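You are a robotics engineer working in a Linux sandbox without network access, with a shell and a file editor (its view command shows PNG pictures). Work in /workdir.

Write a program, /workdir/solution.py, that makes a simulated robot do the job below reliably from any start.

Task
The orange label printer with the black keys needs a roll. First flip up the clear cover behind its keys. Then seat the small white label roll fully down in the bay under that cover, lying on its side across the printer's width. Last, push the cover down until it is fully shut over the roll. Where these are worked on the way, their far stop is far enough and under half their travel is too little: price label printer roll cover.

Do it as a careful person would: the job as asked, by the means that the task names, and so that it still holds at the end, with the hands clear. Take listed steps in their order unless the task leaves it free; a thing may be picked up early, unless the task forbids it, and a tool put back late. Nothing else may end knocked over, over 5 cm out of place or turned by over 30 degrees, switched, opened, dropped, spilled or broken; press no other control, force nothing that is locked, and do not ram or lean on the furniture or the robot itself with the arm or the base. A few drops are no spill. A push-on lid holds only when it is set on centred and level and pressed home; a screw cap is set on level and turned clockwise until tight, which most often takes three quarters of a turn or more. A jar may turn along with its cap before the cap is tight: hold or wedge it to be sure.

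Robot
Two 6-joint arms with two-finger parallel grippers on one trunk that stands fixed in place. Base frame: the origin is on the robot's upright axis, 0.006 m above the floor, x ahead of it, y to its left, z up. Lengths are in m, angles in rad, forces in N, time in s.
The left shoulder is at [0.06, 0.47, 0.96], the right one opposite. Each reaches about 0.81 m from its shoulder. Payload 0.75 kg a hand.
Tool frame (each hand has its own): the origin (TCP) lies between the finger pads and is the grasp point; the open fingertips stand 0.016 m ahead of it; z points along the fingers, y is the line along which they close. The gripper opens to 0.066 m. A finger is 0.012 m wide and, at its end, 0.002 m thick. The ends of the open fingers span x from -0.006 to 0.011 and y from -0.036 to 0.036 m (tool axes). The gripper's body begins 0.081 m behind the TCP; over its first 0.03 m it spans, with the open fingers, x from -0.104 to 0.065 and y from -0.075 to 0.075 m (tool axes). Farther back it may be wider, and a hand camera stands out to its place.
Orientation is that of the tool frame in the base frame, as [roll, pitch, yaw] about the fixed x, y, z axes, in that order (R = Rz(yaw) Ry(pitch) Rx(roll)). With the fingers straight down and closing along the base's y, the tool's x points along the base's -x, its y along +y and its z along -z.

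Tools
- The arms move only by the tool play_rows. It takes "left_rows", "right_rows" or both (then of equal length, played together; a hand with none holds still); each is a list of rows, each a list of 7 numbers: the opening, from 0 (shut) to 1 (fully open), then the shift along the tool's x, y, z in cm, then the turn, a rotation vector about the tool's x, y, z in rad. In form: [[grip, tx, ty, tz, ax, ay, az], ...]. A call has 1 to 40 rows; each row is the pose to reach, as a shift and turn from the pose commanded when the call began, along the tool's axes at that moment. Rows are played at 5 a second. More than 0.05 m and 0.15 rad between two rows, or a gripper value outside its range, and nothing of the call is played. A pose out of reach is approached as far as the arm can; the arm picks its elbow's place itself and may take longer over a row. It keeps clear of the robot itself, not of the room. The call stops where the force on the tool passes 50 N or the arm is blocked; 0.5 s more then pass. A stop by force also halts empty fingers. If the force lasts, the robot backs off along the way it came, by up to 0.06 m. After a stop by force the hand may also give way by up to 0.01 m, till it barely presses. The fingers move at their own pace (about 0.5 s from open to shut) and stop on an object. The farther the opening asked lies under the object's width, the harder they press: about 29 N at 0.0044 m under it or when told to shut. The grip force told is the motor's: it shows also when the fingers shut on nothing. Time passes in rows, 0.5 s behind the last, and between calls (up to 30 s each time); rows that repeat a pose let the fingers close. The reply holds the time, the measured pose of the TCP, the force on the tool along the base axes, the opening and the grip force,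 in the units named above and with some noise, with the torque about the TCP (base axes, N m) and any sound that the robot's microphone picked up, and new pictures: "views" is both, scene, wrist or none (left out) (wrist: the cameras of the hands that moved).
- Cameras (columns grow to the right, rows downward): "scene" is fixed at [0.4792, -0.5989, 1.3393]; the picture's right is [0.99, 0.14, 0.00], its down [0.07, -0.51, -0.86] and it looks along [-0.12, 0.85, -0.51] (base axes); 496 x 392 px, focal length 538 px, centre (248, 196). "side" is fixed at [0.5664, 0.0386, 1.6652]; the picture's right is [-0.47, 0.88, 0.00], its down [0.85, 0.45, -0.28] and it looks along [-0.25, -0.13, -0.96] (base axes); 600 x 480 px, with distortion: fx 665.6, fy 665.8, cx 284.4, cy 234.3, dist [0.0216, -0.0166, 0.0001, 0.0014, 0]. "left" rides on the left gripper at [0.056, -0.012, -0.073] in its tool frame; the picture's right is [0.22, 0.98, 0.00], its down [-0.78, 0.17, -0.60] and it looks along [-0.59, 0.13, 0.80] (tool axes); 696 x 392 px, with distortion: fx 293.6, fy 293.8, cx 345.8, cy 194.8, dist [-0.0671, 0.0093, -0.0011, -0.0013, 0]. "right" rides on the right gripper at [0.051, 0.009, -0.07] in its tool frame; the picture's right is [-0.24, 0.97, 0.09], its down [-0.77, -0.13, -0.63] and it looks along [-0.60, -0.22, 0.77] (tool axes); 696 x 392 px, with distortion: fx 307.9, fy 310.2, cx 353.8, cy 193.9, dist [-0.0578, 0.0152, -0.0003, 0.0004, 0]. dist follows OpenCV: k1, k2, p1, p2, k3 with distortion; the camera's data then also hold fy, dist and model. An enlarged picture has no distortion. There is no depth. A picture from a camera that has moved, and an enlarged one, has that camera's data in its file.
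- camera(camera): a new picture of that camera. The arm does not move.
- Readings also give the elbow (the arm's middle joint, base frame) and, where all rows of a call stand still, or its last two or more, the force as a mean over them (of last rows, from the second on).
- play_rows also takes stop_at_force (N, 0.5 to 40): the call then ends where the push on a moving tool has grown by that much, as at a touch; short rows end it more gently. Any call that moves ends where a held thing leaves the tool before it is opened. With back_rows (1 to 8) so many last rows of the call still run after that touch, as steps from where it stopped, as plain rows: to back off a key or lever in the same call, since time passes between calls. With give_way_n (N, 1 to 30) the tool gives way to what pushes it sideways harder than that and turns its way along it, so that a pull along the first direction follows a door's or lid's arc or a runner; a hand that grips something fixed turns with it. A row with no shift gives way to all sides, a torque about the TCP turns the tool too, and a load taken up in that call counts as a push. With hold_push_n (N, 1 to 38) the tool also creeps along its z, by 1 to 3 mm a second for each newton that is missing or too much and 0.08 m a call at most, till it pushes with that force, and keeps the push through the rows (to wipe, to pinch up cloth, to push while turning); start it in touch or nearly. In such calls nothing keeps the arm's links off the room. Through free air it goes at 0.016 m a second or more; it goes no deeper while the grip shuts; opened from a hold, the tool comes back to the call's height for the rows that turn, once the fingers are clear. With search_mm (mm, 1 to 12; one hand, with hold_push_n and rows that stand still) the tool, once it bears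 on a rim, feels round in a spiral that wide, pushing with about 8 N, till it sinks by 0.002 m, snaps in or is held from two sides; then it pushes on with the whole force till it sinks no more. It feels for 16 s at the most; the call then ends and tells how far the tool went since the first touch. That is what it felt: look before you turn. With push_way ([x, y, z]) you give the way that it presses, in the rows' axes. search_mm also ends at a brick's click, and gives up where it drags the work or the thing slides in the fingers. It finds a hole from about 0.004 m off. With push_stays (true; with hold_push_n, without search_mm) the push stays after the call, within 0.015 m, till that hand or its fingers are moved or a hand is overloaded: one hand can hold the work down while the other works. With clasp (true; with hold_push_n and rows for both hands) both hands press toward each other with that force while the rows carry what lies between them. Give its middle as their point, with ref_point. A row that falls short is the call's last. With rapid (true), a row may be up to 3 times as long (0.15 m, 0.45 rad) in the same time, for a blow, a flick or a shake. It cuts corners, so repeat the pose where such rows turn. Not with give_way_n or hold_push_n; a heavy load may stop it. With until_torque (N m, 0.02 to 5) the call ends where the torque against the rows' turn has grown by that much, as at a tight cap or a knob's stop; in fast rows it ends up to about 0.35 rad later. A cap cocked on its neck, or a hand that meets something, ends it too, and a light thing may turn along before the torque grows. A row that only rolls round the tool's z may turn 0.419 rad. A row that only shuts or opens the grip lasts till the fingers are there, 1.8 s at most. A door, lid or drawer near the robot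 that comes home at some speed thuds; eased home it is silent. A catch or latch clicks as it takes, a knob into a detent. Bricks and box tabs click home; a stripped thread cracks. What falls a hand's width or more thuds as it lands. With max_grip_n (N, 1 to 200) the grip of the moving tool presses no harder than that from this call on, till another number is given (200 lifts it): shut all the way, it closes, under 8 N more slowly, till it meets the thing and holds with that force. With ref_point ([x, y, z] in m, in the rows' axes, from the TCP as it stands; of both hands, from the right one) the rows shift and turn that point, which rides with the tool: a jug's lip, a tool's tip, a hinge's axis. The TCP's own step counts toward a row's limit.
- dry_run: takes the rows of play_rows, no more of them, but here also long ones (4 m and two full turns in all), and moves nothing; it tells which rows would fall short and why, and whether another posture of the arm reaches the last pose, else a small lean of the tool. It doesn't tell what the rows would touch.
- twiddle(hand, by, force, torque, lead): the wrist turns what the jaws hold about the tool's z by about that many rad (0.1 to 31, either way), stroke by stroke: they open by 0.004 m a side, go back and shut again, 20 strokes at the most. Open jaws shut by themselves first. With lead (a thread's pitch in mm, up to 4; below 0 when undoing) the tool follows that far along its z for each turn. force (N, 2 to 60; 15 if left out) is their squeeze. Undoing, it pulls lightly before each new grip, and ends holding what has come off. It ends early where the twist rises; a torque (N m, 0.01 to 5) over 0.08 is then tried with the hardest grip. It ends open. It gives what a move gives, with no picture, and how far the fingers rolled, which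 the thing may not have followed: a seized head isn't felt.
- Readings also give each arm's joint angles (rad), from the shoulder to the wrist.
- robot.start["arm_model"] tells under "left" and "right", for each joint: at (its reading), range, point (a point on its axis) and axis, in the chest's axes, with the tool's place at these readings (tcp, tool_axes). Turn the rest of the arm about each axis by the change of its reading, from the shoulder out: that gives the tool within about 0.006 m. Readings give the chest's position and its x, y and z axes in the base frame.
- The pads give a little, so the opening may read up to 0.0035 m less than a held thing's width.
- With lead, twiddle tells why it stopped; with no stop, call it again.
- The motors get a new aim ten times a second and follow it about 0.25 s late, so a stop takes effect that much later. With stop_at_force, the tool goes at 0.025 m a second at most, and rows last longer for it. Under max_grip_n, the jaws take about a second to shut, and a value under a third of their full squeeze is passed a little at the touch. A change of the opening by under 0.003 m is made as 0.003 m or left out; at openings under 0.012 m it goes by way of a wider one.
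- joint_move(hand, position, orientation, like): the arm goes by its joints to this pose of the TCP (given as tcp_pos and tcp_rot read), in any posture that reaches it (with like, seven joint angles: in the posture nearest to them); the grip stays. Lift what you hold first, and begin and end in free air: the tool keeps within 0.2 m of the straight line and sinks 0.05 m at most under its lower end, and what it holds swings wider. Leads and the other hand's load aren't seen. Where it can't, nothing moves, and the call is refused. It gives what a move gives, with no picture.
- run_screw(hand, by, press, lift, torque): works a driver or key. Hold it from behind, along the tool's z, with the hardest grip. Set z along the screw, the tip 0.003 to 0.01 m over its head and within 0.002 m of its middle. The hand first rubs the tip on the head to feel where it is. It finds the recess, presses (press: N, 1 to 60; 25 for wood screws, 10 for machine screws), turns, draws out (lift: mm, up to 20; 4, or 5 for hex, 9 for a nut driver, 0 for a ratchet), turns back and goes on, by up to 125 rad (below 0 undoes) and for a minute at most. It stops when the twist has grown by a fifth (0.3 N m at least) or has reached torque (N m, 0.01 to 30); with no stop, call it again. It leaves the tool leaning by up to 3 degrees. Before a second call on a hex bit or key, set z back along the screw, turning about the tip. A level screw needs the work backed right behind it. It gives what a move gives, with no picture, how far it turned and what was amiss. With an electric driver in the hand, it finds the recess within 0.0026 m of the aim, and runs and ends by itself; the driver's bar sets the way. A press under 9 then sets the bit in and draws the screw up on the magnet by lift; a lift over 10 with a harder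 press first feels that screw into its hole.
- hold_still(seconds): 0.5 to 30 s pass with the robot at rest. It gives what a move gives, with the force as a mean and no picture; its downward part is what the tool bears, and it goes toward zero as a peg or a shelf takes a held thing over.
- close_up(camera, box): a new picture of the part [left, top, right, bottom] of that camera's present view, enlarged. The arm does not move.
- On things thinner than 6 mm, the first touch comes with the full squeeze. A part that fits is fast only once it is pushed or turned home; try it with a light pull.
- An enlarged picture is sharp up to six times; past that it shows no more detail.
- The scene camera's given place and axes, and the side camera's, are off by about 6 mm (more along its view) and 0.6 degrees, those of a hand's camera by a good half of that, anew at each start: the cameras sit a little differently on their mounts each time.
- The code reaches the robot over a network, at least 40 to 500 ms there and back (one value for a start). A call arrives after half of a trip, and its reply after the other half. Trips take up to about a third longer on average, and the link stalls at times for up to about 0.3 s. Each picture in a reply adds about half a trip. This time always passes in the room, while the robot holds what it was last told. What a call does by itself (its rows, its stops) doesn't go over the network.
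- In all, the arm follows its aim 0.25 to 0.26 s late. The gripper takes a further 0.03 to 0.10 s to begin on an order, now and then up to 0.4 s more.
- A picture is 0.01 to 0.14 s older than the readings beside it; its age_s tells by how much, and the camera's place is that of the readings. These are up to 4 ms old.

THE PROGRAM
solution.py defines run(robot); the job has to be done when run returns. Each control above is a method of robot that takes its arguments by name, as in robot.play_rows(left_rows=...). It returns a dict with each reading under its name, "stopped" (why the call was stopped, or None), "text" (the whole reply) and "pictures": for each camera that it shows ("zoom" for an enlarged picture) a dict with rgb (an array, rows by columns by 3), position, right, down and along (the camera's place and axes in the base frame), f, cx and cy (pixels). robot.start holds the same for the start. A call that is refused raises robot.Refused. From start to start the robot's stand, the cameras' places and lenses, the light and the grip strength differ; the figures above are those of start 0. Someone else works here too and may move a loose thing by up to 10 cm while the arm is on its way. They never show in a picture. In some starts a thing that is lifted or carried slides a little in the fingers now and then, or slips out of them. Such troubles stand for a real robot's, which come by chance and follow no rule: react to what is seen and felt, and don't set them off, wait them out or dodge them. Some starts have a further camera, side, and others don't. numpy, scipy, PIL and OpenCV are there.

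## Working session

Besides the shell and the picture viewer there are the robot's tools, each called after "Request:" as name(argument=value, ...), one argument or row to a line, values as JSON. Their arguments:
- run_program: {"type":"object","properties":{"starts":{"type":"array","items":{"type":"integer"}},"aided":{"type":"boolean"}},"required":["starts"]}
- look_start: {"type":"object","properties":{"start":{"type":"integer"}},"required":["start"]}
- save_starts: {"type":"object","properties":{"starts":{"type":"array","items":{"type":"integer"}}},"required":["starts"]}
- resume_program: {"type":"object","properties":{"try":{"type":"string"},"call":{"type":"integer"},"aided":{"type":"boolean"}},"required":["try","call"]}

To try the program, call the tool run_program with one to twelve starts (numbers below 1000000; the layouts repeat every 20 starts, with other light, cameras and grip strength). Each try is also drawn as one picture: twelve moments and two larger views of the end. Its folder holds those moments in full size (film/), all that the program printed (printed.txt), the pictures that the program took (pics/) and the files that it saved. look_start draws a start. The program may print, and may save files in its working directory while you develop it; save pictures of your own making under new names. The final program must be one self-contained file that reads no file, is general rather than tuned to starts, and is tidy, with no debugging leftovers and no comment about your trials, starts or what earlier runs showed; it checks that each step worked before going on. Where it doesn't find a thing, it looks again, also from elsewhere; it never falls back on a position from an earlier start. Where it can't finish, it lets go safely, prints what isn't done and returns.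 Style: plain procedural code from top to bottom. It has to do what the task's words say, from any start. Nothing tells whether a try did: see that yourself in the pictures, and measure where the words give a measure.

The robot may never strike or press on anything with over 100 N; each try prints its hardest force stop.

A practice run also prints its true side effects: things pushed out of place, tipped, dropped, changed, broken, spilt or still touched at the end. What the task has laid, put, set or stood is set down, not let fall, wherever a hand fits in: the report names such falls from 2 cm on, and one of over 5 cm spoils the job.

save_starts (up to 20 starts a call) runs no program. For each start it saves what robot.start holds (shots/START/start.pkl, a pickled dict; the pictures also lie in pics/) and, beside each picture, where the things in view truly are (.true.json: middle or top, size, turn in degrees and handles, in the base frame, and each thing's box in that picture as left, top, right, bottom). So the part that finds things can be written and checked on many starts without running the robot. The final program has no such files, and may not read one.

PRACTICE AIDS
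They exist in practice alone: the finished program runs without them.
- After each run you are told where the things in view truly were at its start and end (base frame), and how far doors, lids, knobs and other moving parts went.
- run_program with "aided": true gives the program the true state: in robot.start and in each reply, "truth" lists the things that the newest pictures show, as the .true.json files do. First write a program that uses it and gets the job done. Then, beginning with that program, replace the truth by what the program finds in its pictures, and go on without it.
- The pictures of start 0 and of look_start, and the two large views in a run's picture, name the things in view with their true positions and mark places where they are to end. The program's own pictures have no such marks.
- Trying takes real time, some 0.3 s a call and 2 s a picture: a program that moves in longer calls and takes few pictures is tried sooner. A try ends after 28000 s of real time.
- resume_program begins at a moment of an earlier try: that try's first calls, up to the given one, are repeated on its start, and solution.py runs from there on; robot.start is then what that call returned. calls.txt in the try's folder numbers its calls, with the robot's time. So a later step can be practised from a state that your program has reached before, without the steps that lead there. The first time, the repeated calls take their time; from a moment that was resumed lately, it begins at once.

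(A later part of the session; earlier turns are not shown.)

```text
truly, parts that move: price label printer roll cover turns from 0 (shut) to 90 (open) degrees: -0 at the start, -0 to 90 on the way, -0 at the end; price label printer nine key slides from 0 (shut) to 2 (open) mm: -0 at the start, -0 to -0 on the way, -0 at the end; price label printer print key slides from 0 (shut) to 2 (open) mm: -0 at the start, -0 to -0 on the way, -0 at the end; price label printer six key slides from 0 (shut) to 2 (open) mm: -0 at the start, -0 to -0 on the way, -0 at the end; price label printer three key slides from 0 (shut) to 2 (open) mm: -0 at the start, -0 to -0 on the way, -0 at the end; price label printer eight key slides from 0 (shut) to 2 (open) mm: -0 at the start, -0 to -0 on the way, -0 at the end; price label printer zero key slides from 0 (shut) to 2 (open) mm: -0 at the start, -0 to -0 on the way, -0 at the end; price label printer five key slides from 0 (shut) to 2 (open) mm: -0 at the start, -0 to -0 on the way, -0 at the end
Done: the roll lies in its bay and the cover is shut.

start 77303: the program ran to its end; ended at 152 s after 76 calls; force stops 0; side effects: none; picture: runs/021_start77303/film.png
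truly, at the start (base frame, m): price label printer roll cover middle [0.518, -0.008, 0.864], turned to -0.0 degrees (shut 0.0, open 90.0); label roll middle [0.488, 0.131, 0.804], turned -84.0 degrees; label printer's roll bay top [0.522, -0.007, 0.84], turned -85.0 degrees; price label printer print key middle [0.388, -0.054, 0.818], slid to -0.0 (shut 0.0, open 0.002); price label printer nine key middle [0.408, -0.052, 0.822], slid to -0.0 (shut 0.0, open 0.002); price label printer six key middle [0.428, -0.051, 0.827], slid to -0.0 (shut 0.0, open 0.002); price label printer three key middle [0.448, -0.049, 0.832], slid to -0.0 (shut 0.0, open 0.002); price label printer zero key middle [0.385, -0.021, 0.818], slid to -0.0 (shut 0.0, open 0.002); price label printer eight key middle [0.404, -0.019, 0.822], slid to -0.0 (shut 0.0, open 0.002); price label printer five key middle [0.424, -0.017, 0.827], slid to -0.0 (shut 0.0, open 0.002); price label printer two key middle [0.444, -0.015, 0.832], slid to -0.0 (shut 0.0, open 0.002); price label printer clear key middle [0.381, 0.013, 0.818], slid to -0.0 (shut 0.0, open 0.002); price label printer seven key middle [0.401, 0.015, 0.822], slid to -0.0 (shut 0.0, open 0.002); price label printer four key middle [0.421, 0.017, 0.827], slid to -0.0 (shut 0.0, open 0.002); price label printer one key middle [0.441, 0.019, 0.832], slid to -0.0 (shut 0.0, open 0.002); price label printer middle [0.467, -0.013, 0.818], turned -85.0 degrees
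truly, at the end (base frame, m): price label printer roll cover middle [0.52, -0.008, 0.864], turned to -0.0 degrees (shut 0.0, open 90.0); label roll middle [0.523, -0.007, 0.854], turned 7.0 degrees; label printer's roll bay top [0.524, -0.008, 0.84], turned -83.0 degrees; price label printer six key middle [0.431, -0.053, 0.827], slid to -0.0 (shut 0.0, open 0.002); price label printer three key middle [0.451, -0.051, 0.832], slid to -0.0 (shut 0.0, open 0.002); price label printer nine key middle [0.411, -0.055, 0.822], slid to -0.0 (shut 0.0, open 0.002); price label printer four key middle [0.423, 0.014, 0.827], slid to -0.0 (shut 0.0, open 0.002); price label printer print key middle [0.391, -0.058, 0.818], slid to -0.0 (shut 0.0, open 0.002); price label printer one key middle [0.443, 0.017, 0.832], slid to -0.0 (shut 0.0, open 0.002); price label printer seven key middle [0.403, 0.012, 0.822], slid to -0.0 (shut 0.0, open 0.002); price label printer clear key middle [0.383, 0.01, 0.818], slid to -0.0 (shut 0.0, open 0.002); price label printer five key middle [0.427, -0.019, 0.827], slid to -0.0 (shut 0.0, open 0.002); price label printer two key middle [0.447, -0.017, 0.832], slid to -0.0 (shut 0.0, open 0.002); price label printer eight key middle [0.407, -0.022, 0.822], slid to -0.0 (shut 0.0, open 0.002); price label printer zero key middle [0.387, -0.024, 0.818], slid to -0.0 (shut 0.0, open 0.002); price label printer middle [0.47, -0.014, 0.818], turned -83.0 degrees
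truly, parts that move: price label printer roll cover turns from 0 (shut) to 90 (open) degrees: -0 at the start, -0 to 90 on the way, -0 at the end; price label printer print key slides from 0 (shut) to 2 (open) mm: -0 at the start, -0 to -0 on the way, -0 at the end; price label printer nine key slides from 0 (shut) to 2 (open) mm: -0 at the start, -0 to -0 on the way, -0 at the end; price label printer six key slides from 0 (shut) to 2 (open) mm: -0 at the start, -0 to -0 on the way, -0 at the end; price label printer three key slides from 0 (shut) to 2 (open) mm: -0 at the start, -0 to -0 on the way, -0 at the end; price label printer zero key slides from 0 (shut) to 2 (open) mm: -0 at the start, -0 to -0 on the way, -0 at the end; price label printer eight key slides from 0 (shut) to 2 (open) mm: -0 at the start, -0 to -0 on the way, -0 at the end; price label printer five key slides from 0 (shut) to 2 (open) mm: -0 at the start, -0 to -0 on the way, -0 at the end
Done: the roll lies in its bay and the cover is shut.

start 19984: the program ran to its end; ended at 138 s after 73 calls; force stops 0; side effects: none; picture: runs/021_start19984/film.png
truly, at the start (base frame, m): price label printer roll cover middle [0.459, 0.005, 0.867], turned to -0.0 degrees (shut 0.0, open 90.0); label roll middle [0.433, 0.144, 0.807], turned -86.0 degrees; label printer's roll bay top [0.463, 0.005, 0.843], turned -86.0 degrees; price label printer six key middle [0.368, -0.036, 0.83], slid to -0.0 (shut 0.0, open 0.002); price label printer three key middle [0.388, -0.034, 0.835], slid to -0.0 (shut 0.0, open 0.002); price label printer nine key middle [0.348, -0.037, 0.825], slid to -0.0 (shut 0.0, open 0.002); price label printer print key middle [0.328, -0.039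, 0.821], slid to -0.0 (shut 0.0, open 0.002); price label printer one key middle [0.383, 0.033, 0.835], slid to -0.0 (shut 0.0, open 0.002); price label printer four key middle [0.363, 0.032, 0.83], slid to -0.0 (shut 0.0, open 0.002); price label printer five key middle [0.365, -0.002, 0.83], slid to -0.0 (shut 0.0, open 0.002); price label printer two key middle [0.385, -0.001, 0.835], slid to -0.0 (shut 0.0, open 0.002); price label printer eight key middle [0.345, -0.003, 0.825], slid to -0.0 (shut 0.0, open 0.002); price label printer seven key middle [0.343, 0.031, 0.825], slid to -0.0 (shut 0.0, open 0.002); price label printer zero key middle [0.325, -0.005, 0.821], slid to -0.0 (shut 0.0, open 0.002); price label printer clear key middle [0.323, 0.029, 0.821], slid to -0.0 (shut 0.0, open 0.002); price label printer middle [0.408, 0.001, 0.821], turned -86.0 degrees
truly, at the end (base frame, m): price label printer roll cover middle [0.459, 0.005, 0.867], turned to -0.0 degrees (shut 0.0, open 90.0); label roll middle [0.464, 0.007, 0.857], turned 4.0 degrees; label printer's roll bay top [0.463, 0.005, 0.843], turned -86.0 degrees; price label printer six key middle [0.368, -0.036, 0.83], slid to -0.0 (shut 0.0, open 0.002); price label printer three key middle [0.388, -0.035, 0.835], slid to -0.0 (shut 0.0, open 0.002); price label printer nine key middle [0.348, -0.038, 0.825], slid to -0.0 (shut 0.0, open 0.002); price label printer four key middle [0.362, 0.032, 0.83], slid to -0.0 (shut 0.0, open 0.002); price label printer one key middle [0.382, 0.033, 0.835], slid to -0.0 (shut 0.0, open 0.002); price label printer seven key middle [0.343, 0.03, 0.825], slid to -0.0 (shut 0.0, open 0.002); price label printer print key middle [0.328, -0.039, 0.821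], slid to -0.0 (shut 0.0, open 0.002); price label printer clear key middle [0.323, 0.029, 0.821], slid to -0.0 (shut 0.0, open 0.002); price label printer five key middle [0.365, -0.002, 0.83], slid to -0.0 (shut 0.0, open 0.002); price label printer two key middle [0.385, -0.001, 0.835], slid to -0.0 (shut 0.0, open 0.002); price label printer eight key middle [0.345, -0.004, 0.825], slid to -0.0 (shut 0.0, open 0.002); price label printer zero key middle [0.325, -0.005, 0.821], slid to -0.0 (shut 0.0, open 0.002); price label printer middle [0.408, 0.001, 0.821], turned -86.0 degrees
truly, parts that move: price label printer roll cover turns from 0 (shut) to 90 (open) degrees: -0 at the start, -0 to 90 on the way, -0 at the end; price label printer six key slides from 0 (shut) to 2 (open) mm: -0 at the start, -0 to -0 on the way, -0 at the end; price label printer three key slides from 0 (shut) to 2 (open) mm: -0 at the start, -0 to -0 on the way, -0 at the end; price label printer nine key slides from 0 (shut) to 2 (open) mm: -0 at the start, -0 to -0 on the way, -0 at the end; price label printer print key slides from 0 (shut) to 2 (open) mm: -0 at the start, -0 to -0 on the way, -0 at the end; price label printer one key slides from 0 (shut) to 2 (open) mm: -0 at the start, -0 to -0 on the way, -0 at the end; price label printer four key slides from 0 (shut) to 2 (open) mm: -0 at the start, -0 to -0 on the way, -0 at the end; price label printer five key slides from 0 (shut) to 2 (open) mm: -0 at the start, -0 to -0 on the way, -0 at the end
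Done: the roll lies in its bay and the cover is shut.

start 460005: the program ran to its end; ended at 183 s after 90 calls; force stops 0; side effects: none; picture: runs/021_start460005/film.png
truly, at the start (base frame, m): price label printer roll cover middle [0.478, -0.049, 0.865], turned to -0.0 degrees (shut 0.0, open 90.0); label roll middle [0.455, 0.091, 0.805], turned -87.0 degrees; label printer's roll bay top [0.482, -0.049, 0.841], turned -87.0 degrees; price label printer nine key middle [0.366, -0.089, 0.823], slid to -0.0 (shut 0.0, open 0.002); price label printer print key middle [0.346, -0.09, 0.819], slid to -0.0 (shut 0.0, open 0.002); price label printer six key middle [0.386, -0.088, 0.828], slid to -0.0 (shut 0.0, open 0.002); price label printer three key middle [0.406, -0.087, 0.833], slid to -0.0 (shut 0.0, open 0.002); price label printer eight key middle [0.364, -0.055, 0.823], slid to -0.0 (shut 0.0, open 0.002); price label printer zero key middle [0.344, -0.056, 0.819], slid to -0.0 (shut 0.0, open 0.002); price label printer five key middle [0.384, -0.054, 0.828], slid to -0.0 (shut 0.0, open 0.002); price label printer two key middle [0.404, -0.053, 0.833], slid to -0.0 (shut 0.0, open 0.002); price label printer seven key middle [0.362, -0.021, 0.823], slid to -0.0 (shut 0.0, open 0.002); price label printer clear key middle [0.342, -0.022, 0.819], slid to -0.0 (shut 0.0, open 0.002); price label printer four key middle [0.382, -0.02, 0.828], slid to -0.0 (shut 0.0, open 0.002); price label printer one key middle [0.402, -0.019, 0.833], slid to -0.0 (shut 0.0, open 0.002); price label printer middle [0.427, -0.052, 0.819], turned -87.0 degrees
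truly, at the end (base frame, m): price label printer roll cover middle [0.483, -0.056, 0.865], turned to -0.0 degrees (shut 0.0, open 90.0); label roll middle [0.488, -0.055, 0.855], turned 3.0 degrees; label printer's roll bay top [0.487, -0.056, 0.841], turned -87.0 degrees; price label printer six key middle [0.391, -0.096, 0.828], slid to -0.0 (shut 0.0, open 0.002); price label printer three key middle [0.411, -0.094, 0.833], slid to -0.0 (shut 0.0, open 0.002); price label printer four key middle [0.387, -0.028, 0.828], slid to -0.0 (shut 0.0, open 0.002); price label printer one key middle [0.407, -0.027, 0.833], slid to -0.0 (shut 0.0, open 0.002); price label printer nine key middle [0.372, -0.097, 0.823], slid to -0.0 (shut 0.0, open 0.002); price label printer seven key middle [0.368, -0.029, 0.823], slid to -0.0 (shut 0.0, open 0.002); price label printer print key middle [0.352, -0.098, 0.819], slid to -0.0 (shut 0.0, open 0.002); price label printer clear key middle [0.348, -0.03, 0.819], slid to -0.0 (shut 0.0, open 0.002); price label printer five key middle [0.389, -0.062, 0.828], slid to -0.0 (shut 0.0, open 0.002); price label printer two key middle [0.409, -0.061, 0.833], slid to -0.0 (shut 0.0, open 0.002); price label printer eight key middle [0.37, -0.063, 0.823], slid to -0.0 (shut 0.0, open 0.002); price label printer zero key middle [0.35, -0.064, 0.819], slid to -0.0 (shut 0.0, open 0.002); price label printer middle [0.433, -0.059, 0.819], turned -87.0 degrees
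truly, parts that move: price label printer roll cover turns from 0 (shut) to 90 (open) degrees: -0 at the start, -0 to 88.8 on the way, -0 at the end; price label printer nine key slides from 0 (shut) to 2 (open) mm: -0 at the start, -0 to -0 on the way, -0 at the end; price label printer print key slides from 0 (shut) to 2 (open) mm: -0 at the start, -0 to -0 on the way, -0 at the end; price label printer six key slides from 0 (shut) to 2 (open) mm: -0 at the start, -0 to -0 on the way, -0 at the end; price label printer three key slides from 0 (shut) to 2 (open) mm: -0 at the start, -0 to -0 on the way, -0 at the end; price label printer eight key slides from 0 (shut) to 2 (open) mm: -0 at the start, -0 to -0 on the way, -0 at the end; price label printer zero key slides from 0 (shut) to 2 (open) mm: -0 at the start, -0 to -0 on the way, -0 at the end; price label printer five key slides from 0 (shut) to 2 (open) mm: -0 at the start, -0 to -0 on the way, -0 at the end
Done: the roll lies in its bay and the cover is shut.

start 93526: the program ran to its end; ended at 150 s after 75 calls; force stops 0; side effects: none; picture: runs/021_start93526/film.png
truly, at the start (base frame, m): price label printer roll cover middle [0.457, -0.11, 0.87], turned to -0.0 degrees (shut 0.0, open 90.0); label roll middle [0.458, 0.033, 0.81], turned -96.0 degrees; label printer's roll bay top [0.462, -0.11, 0.847], turned -97.0 degrees; price label printer one key middle [0.388, -0.067, 0.838], slid to -0.0 (shut 0.0, open 0.002); price label printer four key middle [0.368, -0.065, 0.834], slid to -0.0 (shut 0.0, open 0.002); price label printer seven key middle [0.348, -0.063, 0.829], slid to -0.0 (shut 0.0, open 0.002); price label printer clear key middle [0.328,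 -0.06, 0.824], slid to -0.0 (shut 0.0, open 0.002); price label printer two key middle [0.384, -0.101, 0.838], slid to -0.0 (shut 0.0, open 0.002); price label printer five key middle [0.364, -0.099, 0.834], slid to -0.0 (shut 0.0, open 0.002); price label printer eight key middle [0.344, -0.096, 0.829], slid to -0.0 (shut 0.0, open 0.002); price label printer zero key middle [0.324, -0.094, 0.824], slid to -0.0 (shut 0.0, open 0.002); price label printer three key middle [0.38, -0.135, 0.838], slid to -0.0 (shut 0.0, open 0.002); price label printer six key middle [0.36, -0.133, 0.834], slid to -0.0 (shut 0.0, open 0.002); price label printer nine key middle [0.34, -0.13, 0.829], slid to -0.0 (shut 0.0, open 0.002); price label printer middle [0.407, -0.104, 0.824], turned -97.0 degrees; price label printer print key middle [0.32, -0.128, 0.824], slid to -0.0 (shut 0.0, open 0.002)
truly, at the end (base frame, m): price label printer roll cover middle [0.459, -0.111, 0.87], turned to -0.0 degrees (shut 0.0, open 90.0); label roll middle [0.464, -0.111, 0.86], turned -6.0 degrees; label printer's roll bay top [0.464, -0.112, 0.847], turned -96.0 degrees; price label printer six key middle [0.363, -0.135, 0.834], slid to -0.0 (shut 0.0, open 0.002); price label printer three key middle [0.382, -0.137, 0.838], slid to -0.0 (shut 0.0, open 0.002); price label printer nine key middle [0.343, -0.133, 0.829], slid to -0.0 (shut 0.0, open 0.002); price label printer four key middle [0.37, -0.068, 0.834], slid to -0.0 (shut 0.0, open 0.002); price label printer one key middle [0.389, -0.07, 0.838], slid to -0.0 (shut 0.0, open 0.002); price label printer print key middle [0.323, -0.131, 0.824], slid to -0.0 (shut 0.0, open 0.002); price label printer seven key middle [0.35, -0.066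, 0.829], slid to -0.0 (shut 0.0, open 0.002); price label printer clear key middle [0.33, -0.064, 0.824], slid to -0.0 (shut 0.0, open 0.002); price label printer five key middle [0.366, -0.102, 0.834], slid to -0.0 (shut 0.0, open 0.002); price label printer two key middle [0.386, -0.104, 0.838], slid to -0.0 (shut 0.0, open 0.002); price label printer eight key middle [0.346, -0.099, 0.829], slid to -0.0 (shut 0.0, open 0.002); price label printer zero key middle [0.326, -0.097, 0.824], slid to -0.0 (shut 0.0, open 0.002); price label printer middle [0.409, -0.106, 0.824], turned -96.0 degrees
truly, parts that move: price label printer roll cover turns from 0 (shut) to 90 (open) degrees: -0 at the start, -0 to 89.5 on the way, -0 at the end; price label printer one key slides from 0 (shut) to 2 (open) mm: -0 at the start, -0 to -0 on the way, -0 at the end; price label printer four key slides from 0 (shut) to 2 (open) mm: -0 at the start, -0 to -0 on the way, -0 at the end; price label printer seven key slides from 0 (shut) to 2 (open) mm: -0 at the start, -0 to -0 on the way, -0 at the end; price label printer clear key slides from 0 (shut) to 2 (open) mm: -0 at the start, -0 to -0 on the way, -0 at the end; price label printer two key slides from 0 (shut) to 2 (open) mm: -0 at the start, -0 to -0 on the way, -0 at the end; price label printer five key slides from 0 (shut) to 2 (open) mm: -0 at the start, -0 to -0 on the way, -0 at the end; price label printer eight key slides from 0 (shut) to 2 (open) mm: -0 at the start, -0 to -0 on the way, -0 at the end
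Done: the roll lies in its bay and the cover is shut.

start 2847: the program ran to its end; ended at 168 s after 76 calls; force stops 0; side effects: none; picture: runs/021_start2847/film.png
truly, at the start (base frame, m): price label printer roll cover middle [0.527, -0.067, 0.869], turned to -0.0 degrees (shut 0.0, open 90.0); label roll middle [0.501, 0.072, 0.809], turned -86.0 degrees; label printer's roll bay top [0.531, -0.067, 0.845], turned -86.0 degrees; price label printer clear key middle [0.391, -0.043, 0.823], slid to -0.0 (shut 0.0, open 0.002); price label printer seven key middle [0.411, -0.041, 0.827], slid to -0.0 (shut 0.0, open 0.002); price label printer four key middle [0.431, -0.04, 0.832], slid to -0.0 (shut 0.0, open 0.002); price label printer one key middle [0.451, -0.039, 0.837], slid to -0.0 (shut 0.0, open 0.002); price label printer print key middle [0.396, -0.11, 0.823], slid to -0.0 (shut 0.0, open 0.002); price label printer zero key middle [0.393, -0.077, 0.823], slid to -0.0 (shut 0.0, open 0.002); price label printer nine key middle [0.416, -0.109, 0.827], slid to -0.0 (shut 0.0, open 0.002); price label printer eight key middle [0.413, -0.075, 0.827], slid to -0.0 (shut 0.0, open 0.002); price label printer six key middle [0.436, -0.108, 0.832], slid to -0.0 (shut 0.0, open 0.002); price label printer five key middle [0.433, -0.074, 0.832], slid to -0.0 (shut 0.0, open 0.002); price label printer three key middle [0.456, -0.106, 0.837], slid to -0.0 (shut 0.0, open 0.002); price label printer two key middle [0.453, -0.072, 0.837], slid to -0.0 (shut 0.0, open 0.002); price label printer middle [0.476, -0.071, 0.823], turned -86.0 degrees
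truly, at the end (base frame, m): price label printer roll cover middle [0.528, -0.067, 0.869], turned to -0.0 degrees (shut 0.0, open 90.0); label roll middle [0.531, -0.065, 0.859], turned 4.0 degrees; label printer's roll bay top [0.532, -0.066, 0.845], turned -86.0 degrees; price label printer four key middle [0.432, -0.04, 0.832], slid to -0.0 (shut 0.0, open 0.002); price label printer six key middle [0.437, -0.108, 0.832], slid to -0.0 (shut 0.0, open 0.002); price label printer three key middle [0.457, -0.106, 0.837], slid to -0.0 (shut 0.0, open 0.002); price label printer one key middle [0.451, -0.038, 0.837], slid to -0.0 (shut 0.0, open 0.002); price label printer seven key middle [0.412, -0.041, 0.827], slid to -0.0 (shut 0.0, open 0.002); price label printer nine key middle [0.417, -0.109, 0.827], slid to -0.0 (shut 0.0, open 0.002); price label printer clear key middle [0.392, -0.043, 0.823], slid to -0.0 (shut 0.0, open 0.002); price label printer print key middle [0.397, -0.111, 0.823], slid to -0.0 (shut 0.0, open 0.002); price label printer five key middle [0.434, -0.074, 0.832], slid to -0.0 (shut 0.0, open 0.002); price label printer two key middle [0.454, -0.072, 0.837], slid to -0.0 (shut 0.0, open 0.002); price label printer eight key middle [0.414, -0.075, 0.827], slid to -0.0 (shut 0.0, open 0.002); price label printer zero key middle [0.394, -0.077, 0.823], slid to -0.0 (shut 0.0, open 0.002); price label printer middle [0.477, -0.071, 0.823], turned -86.0 degrees
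truly, parts that move: price label printer roll cover turns from 0 (shut) to 90 (open) degrees: -0 at the start, -0 to 90 on the way, -0 at the end; price label printer clear key slides from 0 (shut) to 2 (open) mm: -0 at the start, -0 to -0 on the way, -0 at the end; price label printer seven key slides from 0 (shut) to 2 (open) mm: -0 at the start, -0 to -0 on the way, -0 at the end; price label printer four key slides from 0 (shut) to 2 (open) mm: -0 at the start, -0 to -0 on the way, -0 at the end; price label printer one key slides from 0 (shut) to 2 (open) mm: -0 at the start, -0 to -0 on the way, -0 at the end; price label printer print key slides from 0 (shut) to 2 (open) mm: -0 at the start, -0 to -0 on the way, -0 at the end; price label printer zero key slides from 0 (shut) to 2 (open) mm: -0 at the start, -0 to -0 on the way, -0 at the end; price label printer nine key slides from 0 (shut) to 2 (open) mm: -0 at the start, -0 to -0 on the way, -0 at the end
Done: the roll lies in its bay and the cover is shut.

start 650128: the program ran to its end; ended at 158 s after 78 calls; force stops 0; side effects: none; picture: runs/021_start650128/film.png
truly, at the start (base frame, m): price label printer roll cover middle [0.513, -0.059, 0.874], turned to -0.0 degrees (shut 0.0, open 90.0); label roll middle [0.496, 0.082, 0.814], turned -89.0 degrees; label printer's roll bay top [0.517, -0.059, 0.85], turned -89.0 degrees; price label printer clear key middle [0.379, -0.026, 0.828], slid to -0.0 (shut 0.0, open 0.002); price label printer seven key middle [0.399, -0.026, 0.832], slid to -0.0 (shut 0.0, open 0.002); price label printer four key middle [0.419, -0.026, 0.837], slid to -0.0 (shut 0.0, open 0.002); price label printer one key middle [0.439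, -0.026, 0.842], slid to -0.0 (shut 0.0, open 0.002); price label printer zero key middle [0.379, -0.06, 0.828], slid to -0.0 (shut 0.0, open 0.002); price label printer eight key middle [0.399, -0.06, 0.832], slid to -0.0 (shut 0.0, open 0.002); price label printer five key middle [0.419, -0.06, 0.837], slid to -0.0 (shut 0.0, open 0.002); price label printer two key middle [0.439, -0.06, 0.842], slid to -0.0 (shut 0.0, open 0.002); price label printer print key middle [0.38, -0.094, 0.828], slid to -0.0 (shut 0.0, open 0.002); price label printer nine key middle [0.4, -0.094, 0.832], slid to -0.0 (shut 0.0, open 0.002); rubber stamp middle [0.416, -0.95, 0.839], turned -89.0 degrees; price label printer six key middle [0.42, -0.094, 0.837], slid to -0.0 (shut 0.0, open 0.002); price label printer three key middle [0.44, -0.094, 0.842], slid to -0.0 (shut 0.0, open 0.002)
truly, at the end (base frame, m): price label printer roll cover middle [0.513, -0.059, 0.874], turned to -0.0 degrees (shut 0.0, open 90.0); label roll middle [0.516, -0.058, 0.864], turned 0.0 degrees; label printer's roll bay top [0.517, -0.058, 0.85], turned -89.0 degrees; price label printer four key middle [0.418, -0.026, 0.837], slid to -0.0 (shut 0.0, open 0.002); price label printer six key middle [0.42, -0.094, 0.837], slid to -0.0 (shut 0.0, open 0.002); price label printer one key middle [0.438, -0.026, 0.842], slid to -0.0 (shut 0.0, open 0.002); price label printer three key middle [0.44, -0.094, 0.842], slid to -0.0 (shut 0.0, open 0.002); price label printer seven key middle [0.398, -0.026, 0.832], slid to -0.0 (shut 0.0, open 0.002); price label printer nine key middle [0.4, -0.094, 0.832], slid to -0.0 (shut 0.0, open 0.002); price label printer clear key middle [0.378, -0.027, 0.828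], slid to -0.0 (shut 0.0, open 0.002); price label printer print key middle [0.38, -0.095, 0.828], slid to -0.0 (shut 0.0, open 0.002); price label printer five key middle [0.419, -0.06, 0.837], slid to -0.0 (shut 0.0, open 0.002); price label printer two key middle [0.439, -0.06, 0.842], slid to -0.0 (shut 0.0, open 0.002); price label printer eight key middle [0.399, -0.06, 0.832], slid to -0.0 (shut 0.0, open 0.002); price label printer zero key middle [0.379, -0.061, 0.828], slid to -0.0 (shut 0.0, open 0.002); price label printer middle [0.462, -0.059, 0.828], turned -89.0 degrees
truly, parts that move: price label printer roll cover turns from 0 (shut) to 90 (open) degrees: -0 at the start, -0 to 90 on the way, -0 at the end; price label printer clear key slides from 0 (shut) to 2 (open) mm: -0 at the start, -0 to -0 on the way, -0 at the end; price label printer seven key slides from 0 (shut) to 2 (open) mm: -0 at the start, -0 to -0 on the way, -0 at the end; price label printer four key slides from 0 (shut) to 2 (open) mm: -0 at the start, -0 to -0 on the way, -0 at the end; price label printer one key slides from 0 (shut) to 2 (open) mm: -0 at the start, -0 to -0 on the way, -0 at the end; price label printer zero key slides from 0 (shut) to 2 (open) mm: -0 at the start, -0 to -0 on the way, -0 at the end; price label printer eight key slides from 0 (shut) to 2 (open) mm: -0 at the start, -0 to -0 on the way, -0 at the end; price label printer five key slides from 0 (shut) to 2 (open) mm: -0 at the start, -0 to -0 on the way, -0 at the end
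Done: the roll lies in its bay and the cover is shut.

start 14569: the program ran to its end; ended at 144 s after 74 calls; force stops 0; side effects: none; picture: runs/021_start14569/film.png
truly, at the start (base frame, m): price label printer roll cover middle [0.476, -0.102, 0.881], turned to -0.0 degrees (shut 0.0, open 90.0); label roll middle [0.469, 0.04, 0.821], turned -94.0 degrees; label printer's roll bay top [0.48, -0.102, 0.858], turned -94.0 degrees; price label printer three key middle [0.4, -0.131, 0.849], slid to -0.0 (shut 0.0, open 0.002); price label printer six key middle [0.38, -0.13, 0.844], slid to -0.0 (shut 0.0, open 0.002); price label printer nine key middle [0.36, -0.128, 0.84], slid to -0.0 (shut 0.0, open 0.002); price label printer print key middle [0.34, -0.127, 0.835], slid to -0.0 (shut 0.0, open 0.002); price label printer two key middle [0.402, -0.097, 0.849], slid to -0.0 (shut 0.0, open 0.002); price label printer five key middle [0.382, -0.096, 0.844], slid to -0.0 (shut 0.0, open 0.002); price label printer eight key middle [0.362, -0.094, 0.84], slid to -0.0 (shut 0.0, open 0.002); price label printer zero key middle [0.342, -0.093, 0.835], slid to -0.0 (shut 0.0, open 0.002); price label printer clear key middle [0.344, -0.059, 0.835], slid to -0.0 (shut 0.0, open 0.002); price label printer seven key middle [0.364, -0.061, 0.84], slid to -0.0 (shut 0.0, open 0.002); price label printer one key middle [0.404, -0.063, 0.849], slid to -0.0 (shut 0.0, open 0.002); price label printer four key middle [0.384, -0.062, 0.844], slid to -0.0 (shut 0.0, open 0.002); price label printer middle [0.425, -0.099, 0.835], turned -94.0 degrees
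truly, at the end (base frame, m): price label printer roll cover middle [0.476, -0.102, 0.881], turned to -0.0 degrees (shut 0.0, open 90.0); label roll middle [0.481, -0.102, 0.871], turned 176.0 degrees; label printer's roll bay top [0.48, -0.102, 0.858], turned -94.0 degrees; price label printer four key middle [0.384, -0.062, 0.844], slid to -0.0 (shut 0.0, open 0.002); price label printer six key middle [0.38, -0.13, 0.844], slid to -0.0 (shut 0.0, open 0.002); price label printer one key middle [0.404, -0.063, 0.849], slid to -0.0 (shut 0.0, open 0.002); price label printer three key middle [0.4, -0.131, 0.849], slid to -0.0 (shut 0.0, open 0.002); price label printer seven key middle [0.365, -0.061, 0.84], slid to -0.0 (shut 0.0, open 0.002); price label printer nine key middle [0.36, -0.129, 0.84], slid to -0.0 (shut 0.0, open 0.002); price label printer clear key middle [0.345, -0.06, 0.835], slid to -0.0 (shut 0.0, open 0.002); price label printer print key middle [0.34, -0.127, 0.835], slid to -0.0 (shut 0.0, open 0.002); price label printer five key middle [0.382, -0.096, 0.844], slid to -0.0 (shut 0.0, open 0.002); price label printer two key middle [0.402, -0.097, 0.849], slid to -0.0 (shut 0.0, open 0.002); price label printer eight key middle [0.362, -0.095, 0.84], slid to -0.0 (shut 0.0, open 0.002); price label printer zero key middle [0.342, -0.094, 0.835], slid to -0.0 (shut 0.0, open 0.002); price label printer middle [0.425, -0.099, 0.835], turned -94.0 degrees
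truly, parts that move: price label printer roll cover turns from 0 (shut) to 90 (open) degrees: -0 at the start, -0 to 90 on the way, -0 at the end; price label printer three key slides from 0 (shut) to 2 (open) mm: -0 at the start, -0 to -0 on the way, -0 at the end; price label printer six key slides from 0 (shut) to 2 (open) mm: -0 at the start, -0 to -0 on the way, -0 at the end; price label printer nine key slides from 0 (shut) to 2 (open) mm: -0 at the start, -0 to -0 on the way, -0 at the end; price label printer print key slides from 0 (shut) to 2 (open) mm: -0 at the start, -0 to -0 on the way, -0 at the end; price label printer two key slides from 0 (shut) to 2 (open) mm: -0 at the start, -0 to -0 on the way, -0 at the end; price label printer five key slides from 0 (shut) to 2 (open) mm: -0 at the start, -0 to -0 on the way, -0 at the end; price label printer eight key slides from 0 (shut) to 2 (open) mm: -0 at the start, -0 to -0 on the way, -0 at the end
Done: the roll lies in its bay and the cover is shut.

start 388890: the program ran to its end; ended at 146 s after 76 calls; force stops 0; side effects: none; picture: runs/021_start388890/film.png
truly, at the start (base frame, m): price label printer roll cover middle [0.472, -0.051, 0.874], turned to -0.0 degrees (shut 0.0, open 90.0); label roll middle [0.471, 0.091, 0.814], turned -96.0 degrees; label printer's roll bay top [0.477, -0.051, 0.85], turned -96.0 degrees; price label printer print key middle [0.336, -0.07, 0.828], slid to -0.0 (shut 0.0, open 0.002); price label printer nine key middle [0.356, -0.073, 0.833], slid to -0.0 (shut 0.0, open 0.002); price label printer six key middle [0.376, -0.075, 0.837], slid to -0.0 (shut 0.0, open 0.002); price label printer three key middle [0.395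, -0.077, 0.842], slid to -0.0 (shut 0.0, open 0.002); price label printer zero key middle [0.339, -0.037, 0.828], slid to -0.0 (shut 0.0, open 0.002); price label printer eight key middle [0.359, -0.039, 0.833], slid to -0.0 (shut 0.0, open 0.002); price label printer five key middle [0.379, -0.041, 0.837], slid to -0.0 (shut 0.0, open 0.002); price label printer two key middle [0.399, -0.043, 0.842], slid to -0.0 (shut 0.0, open 0.002); price label printer clear key middle [0.343, -0.003, 0.828], slid to -0.0 (shut 0.0, open 0.002); price label printer seven key middle [0.363, -0.005, 0.833], slid to -0.0 (shut 0.0, open 0.002); price label printer four key middle [0.383, -0.007, 0.837], slid to -0.0 (shut 0.0, open 0.002); price label printer one key middle [0.403, -0.009, 0.842], slid to -0.0 (shut 0.0, open 0.002); price label printer middle [0.422, -0.045, 0.828], turned -96.0 degrees
truly, at the end (base frame, m): price label printer roll cover middle [0.475, -0.054, 0.874], turned to -0.0 degrees (shut 0.0, open 90.0); label roll middle [0.481, -0.056, 0.864], turned 174.0 degrees; label printer's roll bay top [0.48, -0.055, 0.85], turned -95.0 degrees; price label printer six key middle [0.379, -0.079, 0.837], slid to -0.0 (shut 0.0, open 0.002); price label printer three key middle [0.399, -0.081, 0.842], slid to -0.0 (shut 0.0, open 0.002); price label printer four key middle [0.385, -0.012, 0.837], slid to -0.0 (shut 0.0, open 0.002); price label printer one key middle [0.405, -0.013, 0.842], slid to -0.0 (shut 0.0, open 0.002); price label printer nine key middle [0.359, -0.077, 0.833], slid to -0.0 (shut 0.0, open 0.002); price label printer seven key middle [0.365, -0.01, 0.833], slid to -0.0 (shut 0.0, open 0.002); price label printer print key middle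 [0.339, -0.076, 0.828], slid to -0.0 (shut 0.0, open 0.002); price label printer clear key middle [0.345, -0.008, 0.828], slid to -0.0 (shut 0.0, open 0.002); price label printer five key middle [0.382, -0.045, 0.837], slid to -0.0 (shut 0.0, open 0.002); price label printer two key middle [0.402, -0.047, 0.842], slid to -0.0 (shut 0.0, open 0.002); price label printer eight key middle [0.362, -0.044, 0.833], slid to -0.0 (shut 0.0, open 0.002); price label printer zero key middle [0.342, -0.042, 0.828], slid to -0.0 (shut 0.0, open 0.002); price label printer middle [0.425, -0.049, 0.828], turned -95.0 degrees
truly, parts that move: price label printer roll cover turns from 0 (shut) to 90 (open) degrees: -0 at the start, -0 to 89.8 on the way, -0 at the end; price label printer print key slides from 0 (shut) to 2 (open) mm: -0 at the start, -0 to -0 on the way, -0 at the end; price label printer nine key slides from 0 (shut) to 2 (open) mm: -0 at the start, -0 to -0 on the way, -0 at the end; price label printer six key slides from 0 (shut) to 2 (open) mm: -0 at the start, -0 to -0 on the way, -0 at the end; price label printer three key slides from 0 (shut) to 2 (open) mm: -0 at the start, -0 to -0 on the way, -0 at the end; price label printer zero key slides from 0 (shut) to 2 (open) mm: -0 at the start, -0 to -0 on the way, -0 at the end; price label printer eight key slides from 0 (shut) to 2 (open) mm: -0 at the start, -0 to -0 on the way, -0 at the end; price label printer five key slides from 0 (shut) to 2 (open) mm: -0 at the start, -0 to -0 on the way, -0 at the end
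Done: the roll lies in its bay and the cover is shut.

start 70031: the program ran to its end; ended at 173 s after 79 calls; force stops 0; side effects: none; picture: runs/021_start70031/film.png
truly, at the start (base frame, m): price label printer roll cover middle [0.45, 0.005, 0.875], turned to -0.0 degrees (shut 0.0, open 90.0); label roll middle [0.43, 0.146, 0.815], turned -88.0 degrees; label printer's roll bay top [0.454, 0.006, 0.851], turned -88.0 degrees; price label printer nine key middle [0.337, -0.032, 0.833], slid to -0.0 (shut 0.0, open 0.002); price label printer print key middle [0.317, -0.033, 0.829], slid to -0.0 (shut 0.0, open 0.002); price label printer six key middle [0.357, -0.031, 0.838], slid to -0.0 (shut 0.0, open 0.002); price label printer three key middle [0.377, -0.031, 0.843], slid to -0.0 (shut 0.0, open 0.002); price label printer eight key middle [0.336, 0.002, 0.833], slid to -0.0 (shut 0.0, open 0.002); price label printer zero key middle [0.316, 0.001, 0.829], slid to -0.0 (shut 0.0, open 0.002); price label printer five key middle [0.356, 0.003, 0.838], slid to -0.0 (shut 0.0, open 0.002); price label printer two key middle [0.376, 0.003, 0.843], slid to -0.0 (shut 0.0, open 0.002); price label printer one key middle [0.375, 0.037, 0.843], slid to -0.0 (shut 0.0, open 0.002); price label printer four key middle [0.355, 0.037, 0.838], slid to -0.0 (shut 0.0, open 0.002); price label printer seven key middle [0.335, 0.036, 0.833], slid to -0.0 (shut 0.0, open 0.002); price label printer clear key middle [0.315, 0.035, 0.829], slid to -0.0 (shut 0.0, open 0.002); price label printer middle [0.399, 0.004, 0.829], turned -88.0 degrees
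truly, at the end (base frame, m): price label printer roll cover middle [0.46, -0.006, 0.875], turned to -0.0 degrees (shut 0.0, open 90.0); label roll middle [0.465, -0.005, 0.865], turned -180.0 degrees; label printer's roll bay top [0.464, -0.006, 0.851], turned -89.0 degrees; price label printer six key middle [0.367, -0.042, 0.838], slid to -0.0 (shut 0.0, open 0.002); price label printer three key middle [0.387, -0.041, 0.843], slid to -0.0 (shut 0.0, open 0.002); price label printer nine key middle [0.347, -0.042, 0.833], slid to -0.0 (shut 0.0, open 0.002); price label printer print key middle [0.327, -0.042, 0.829], slid to -0.0 (shut 0.0, open 0.002); price label printer four key middle [0.366, 0.026, 0.838], slid to -0.0 (shut 0.0, open 0.002); price label printer one key middle [0.386, 0.027, 0.843], slid to -0.0 (shut 0.0, open 0.002); price label printer seven key middle [0.346, 0.026, 0.833], slid to -0.0 (shut 0.0, open 0.002); price label printer clear key middle [0.326, 0.026, 0.829], slid to -0.0 (shut 0.0, open 0.002); price label printer five key middle [0.366, -0.008, 0.838], slid to -0.0 (shut 0.0, open 0.002); price label printer two key middle [0.386, -0.007, 0.843], slid to -0.0 (shut 0.0, open 0.002); price label printer eight key middle [0.346, -0.008, 0.833], slid to -0.0 (shut 0.0, open 0.002); price label printer zero key middle [0.326, -0.008, 0.829], slid to -0.0 (shut 0.0, open 0.002); price label printer middle [0.409, -0.007, 0.829], turned -89.0 degrees
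truly, parts that move: price label printer roll cover turns from 0 (shut) to 90 (open) degrees: -0 at the start, -0 to 88.2 on the way, -0 at the end; price label printer nine key slides from 0 (shut) to 2 (open) mm: -0 at the start, -0 to -0 on the way, -0 at the end; price label printer print key slides from 0 (shut) to 2 (open) mm: -0 at the start, -0 to -0 on the way, -0 at the end; price label printer six key slides from 0 (shut) to 2 (open) mm: -0 at the start, -0 to -0 on the way, -0 at the end; price label printer three key slides from 0 (shut) to 2 (open) mm: -0 at the start, -0 to -0 on the way, -0 at the end; price label printer eight key slides from 0 (shut) to 2 (open) mm: -0 at the start, -0 to -0 on the way, -0 at the end; price label printer zero key slides from 0 (shut) to 2 (open) mm: -0 at the start, -0 to -0 on the way, -0 at the end; price label printer five key slides from 0 (shut) to 2 (open) mm: -0 at the start, -0 to -0 on the way, -0 at the end
Done: the roll lies in its bay and the cover is shut.
```

```bash
cd /workdir && wc -l solution.py && md5sum solution.py && grep -n -i -E "truth|open\(|pickle|imwrite|\.save|DEV|trace" solution.py | head; ls runs | tail -15; ls runs/021_start8162
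```

```text
1101 solution.py
04af917a2f7c769161c0e138de89a657  solution.py
020_start1
020_start13
020_start669
021_start14569
021_start19984
021_start2847
021_start31400
021_start388890
021_start460005
021_start52721
021_start650128
021_start70031
021_start77303
021_start8162
021_start93526
calls.txt
film
film.png
pics
printed.txt
solution.py
```

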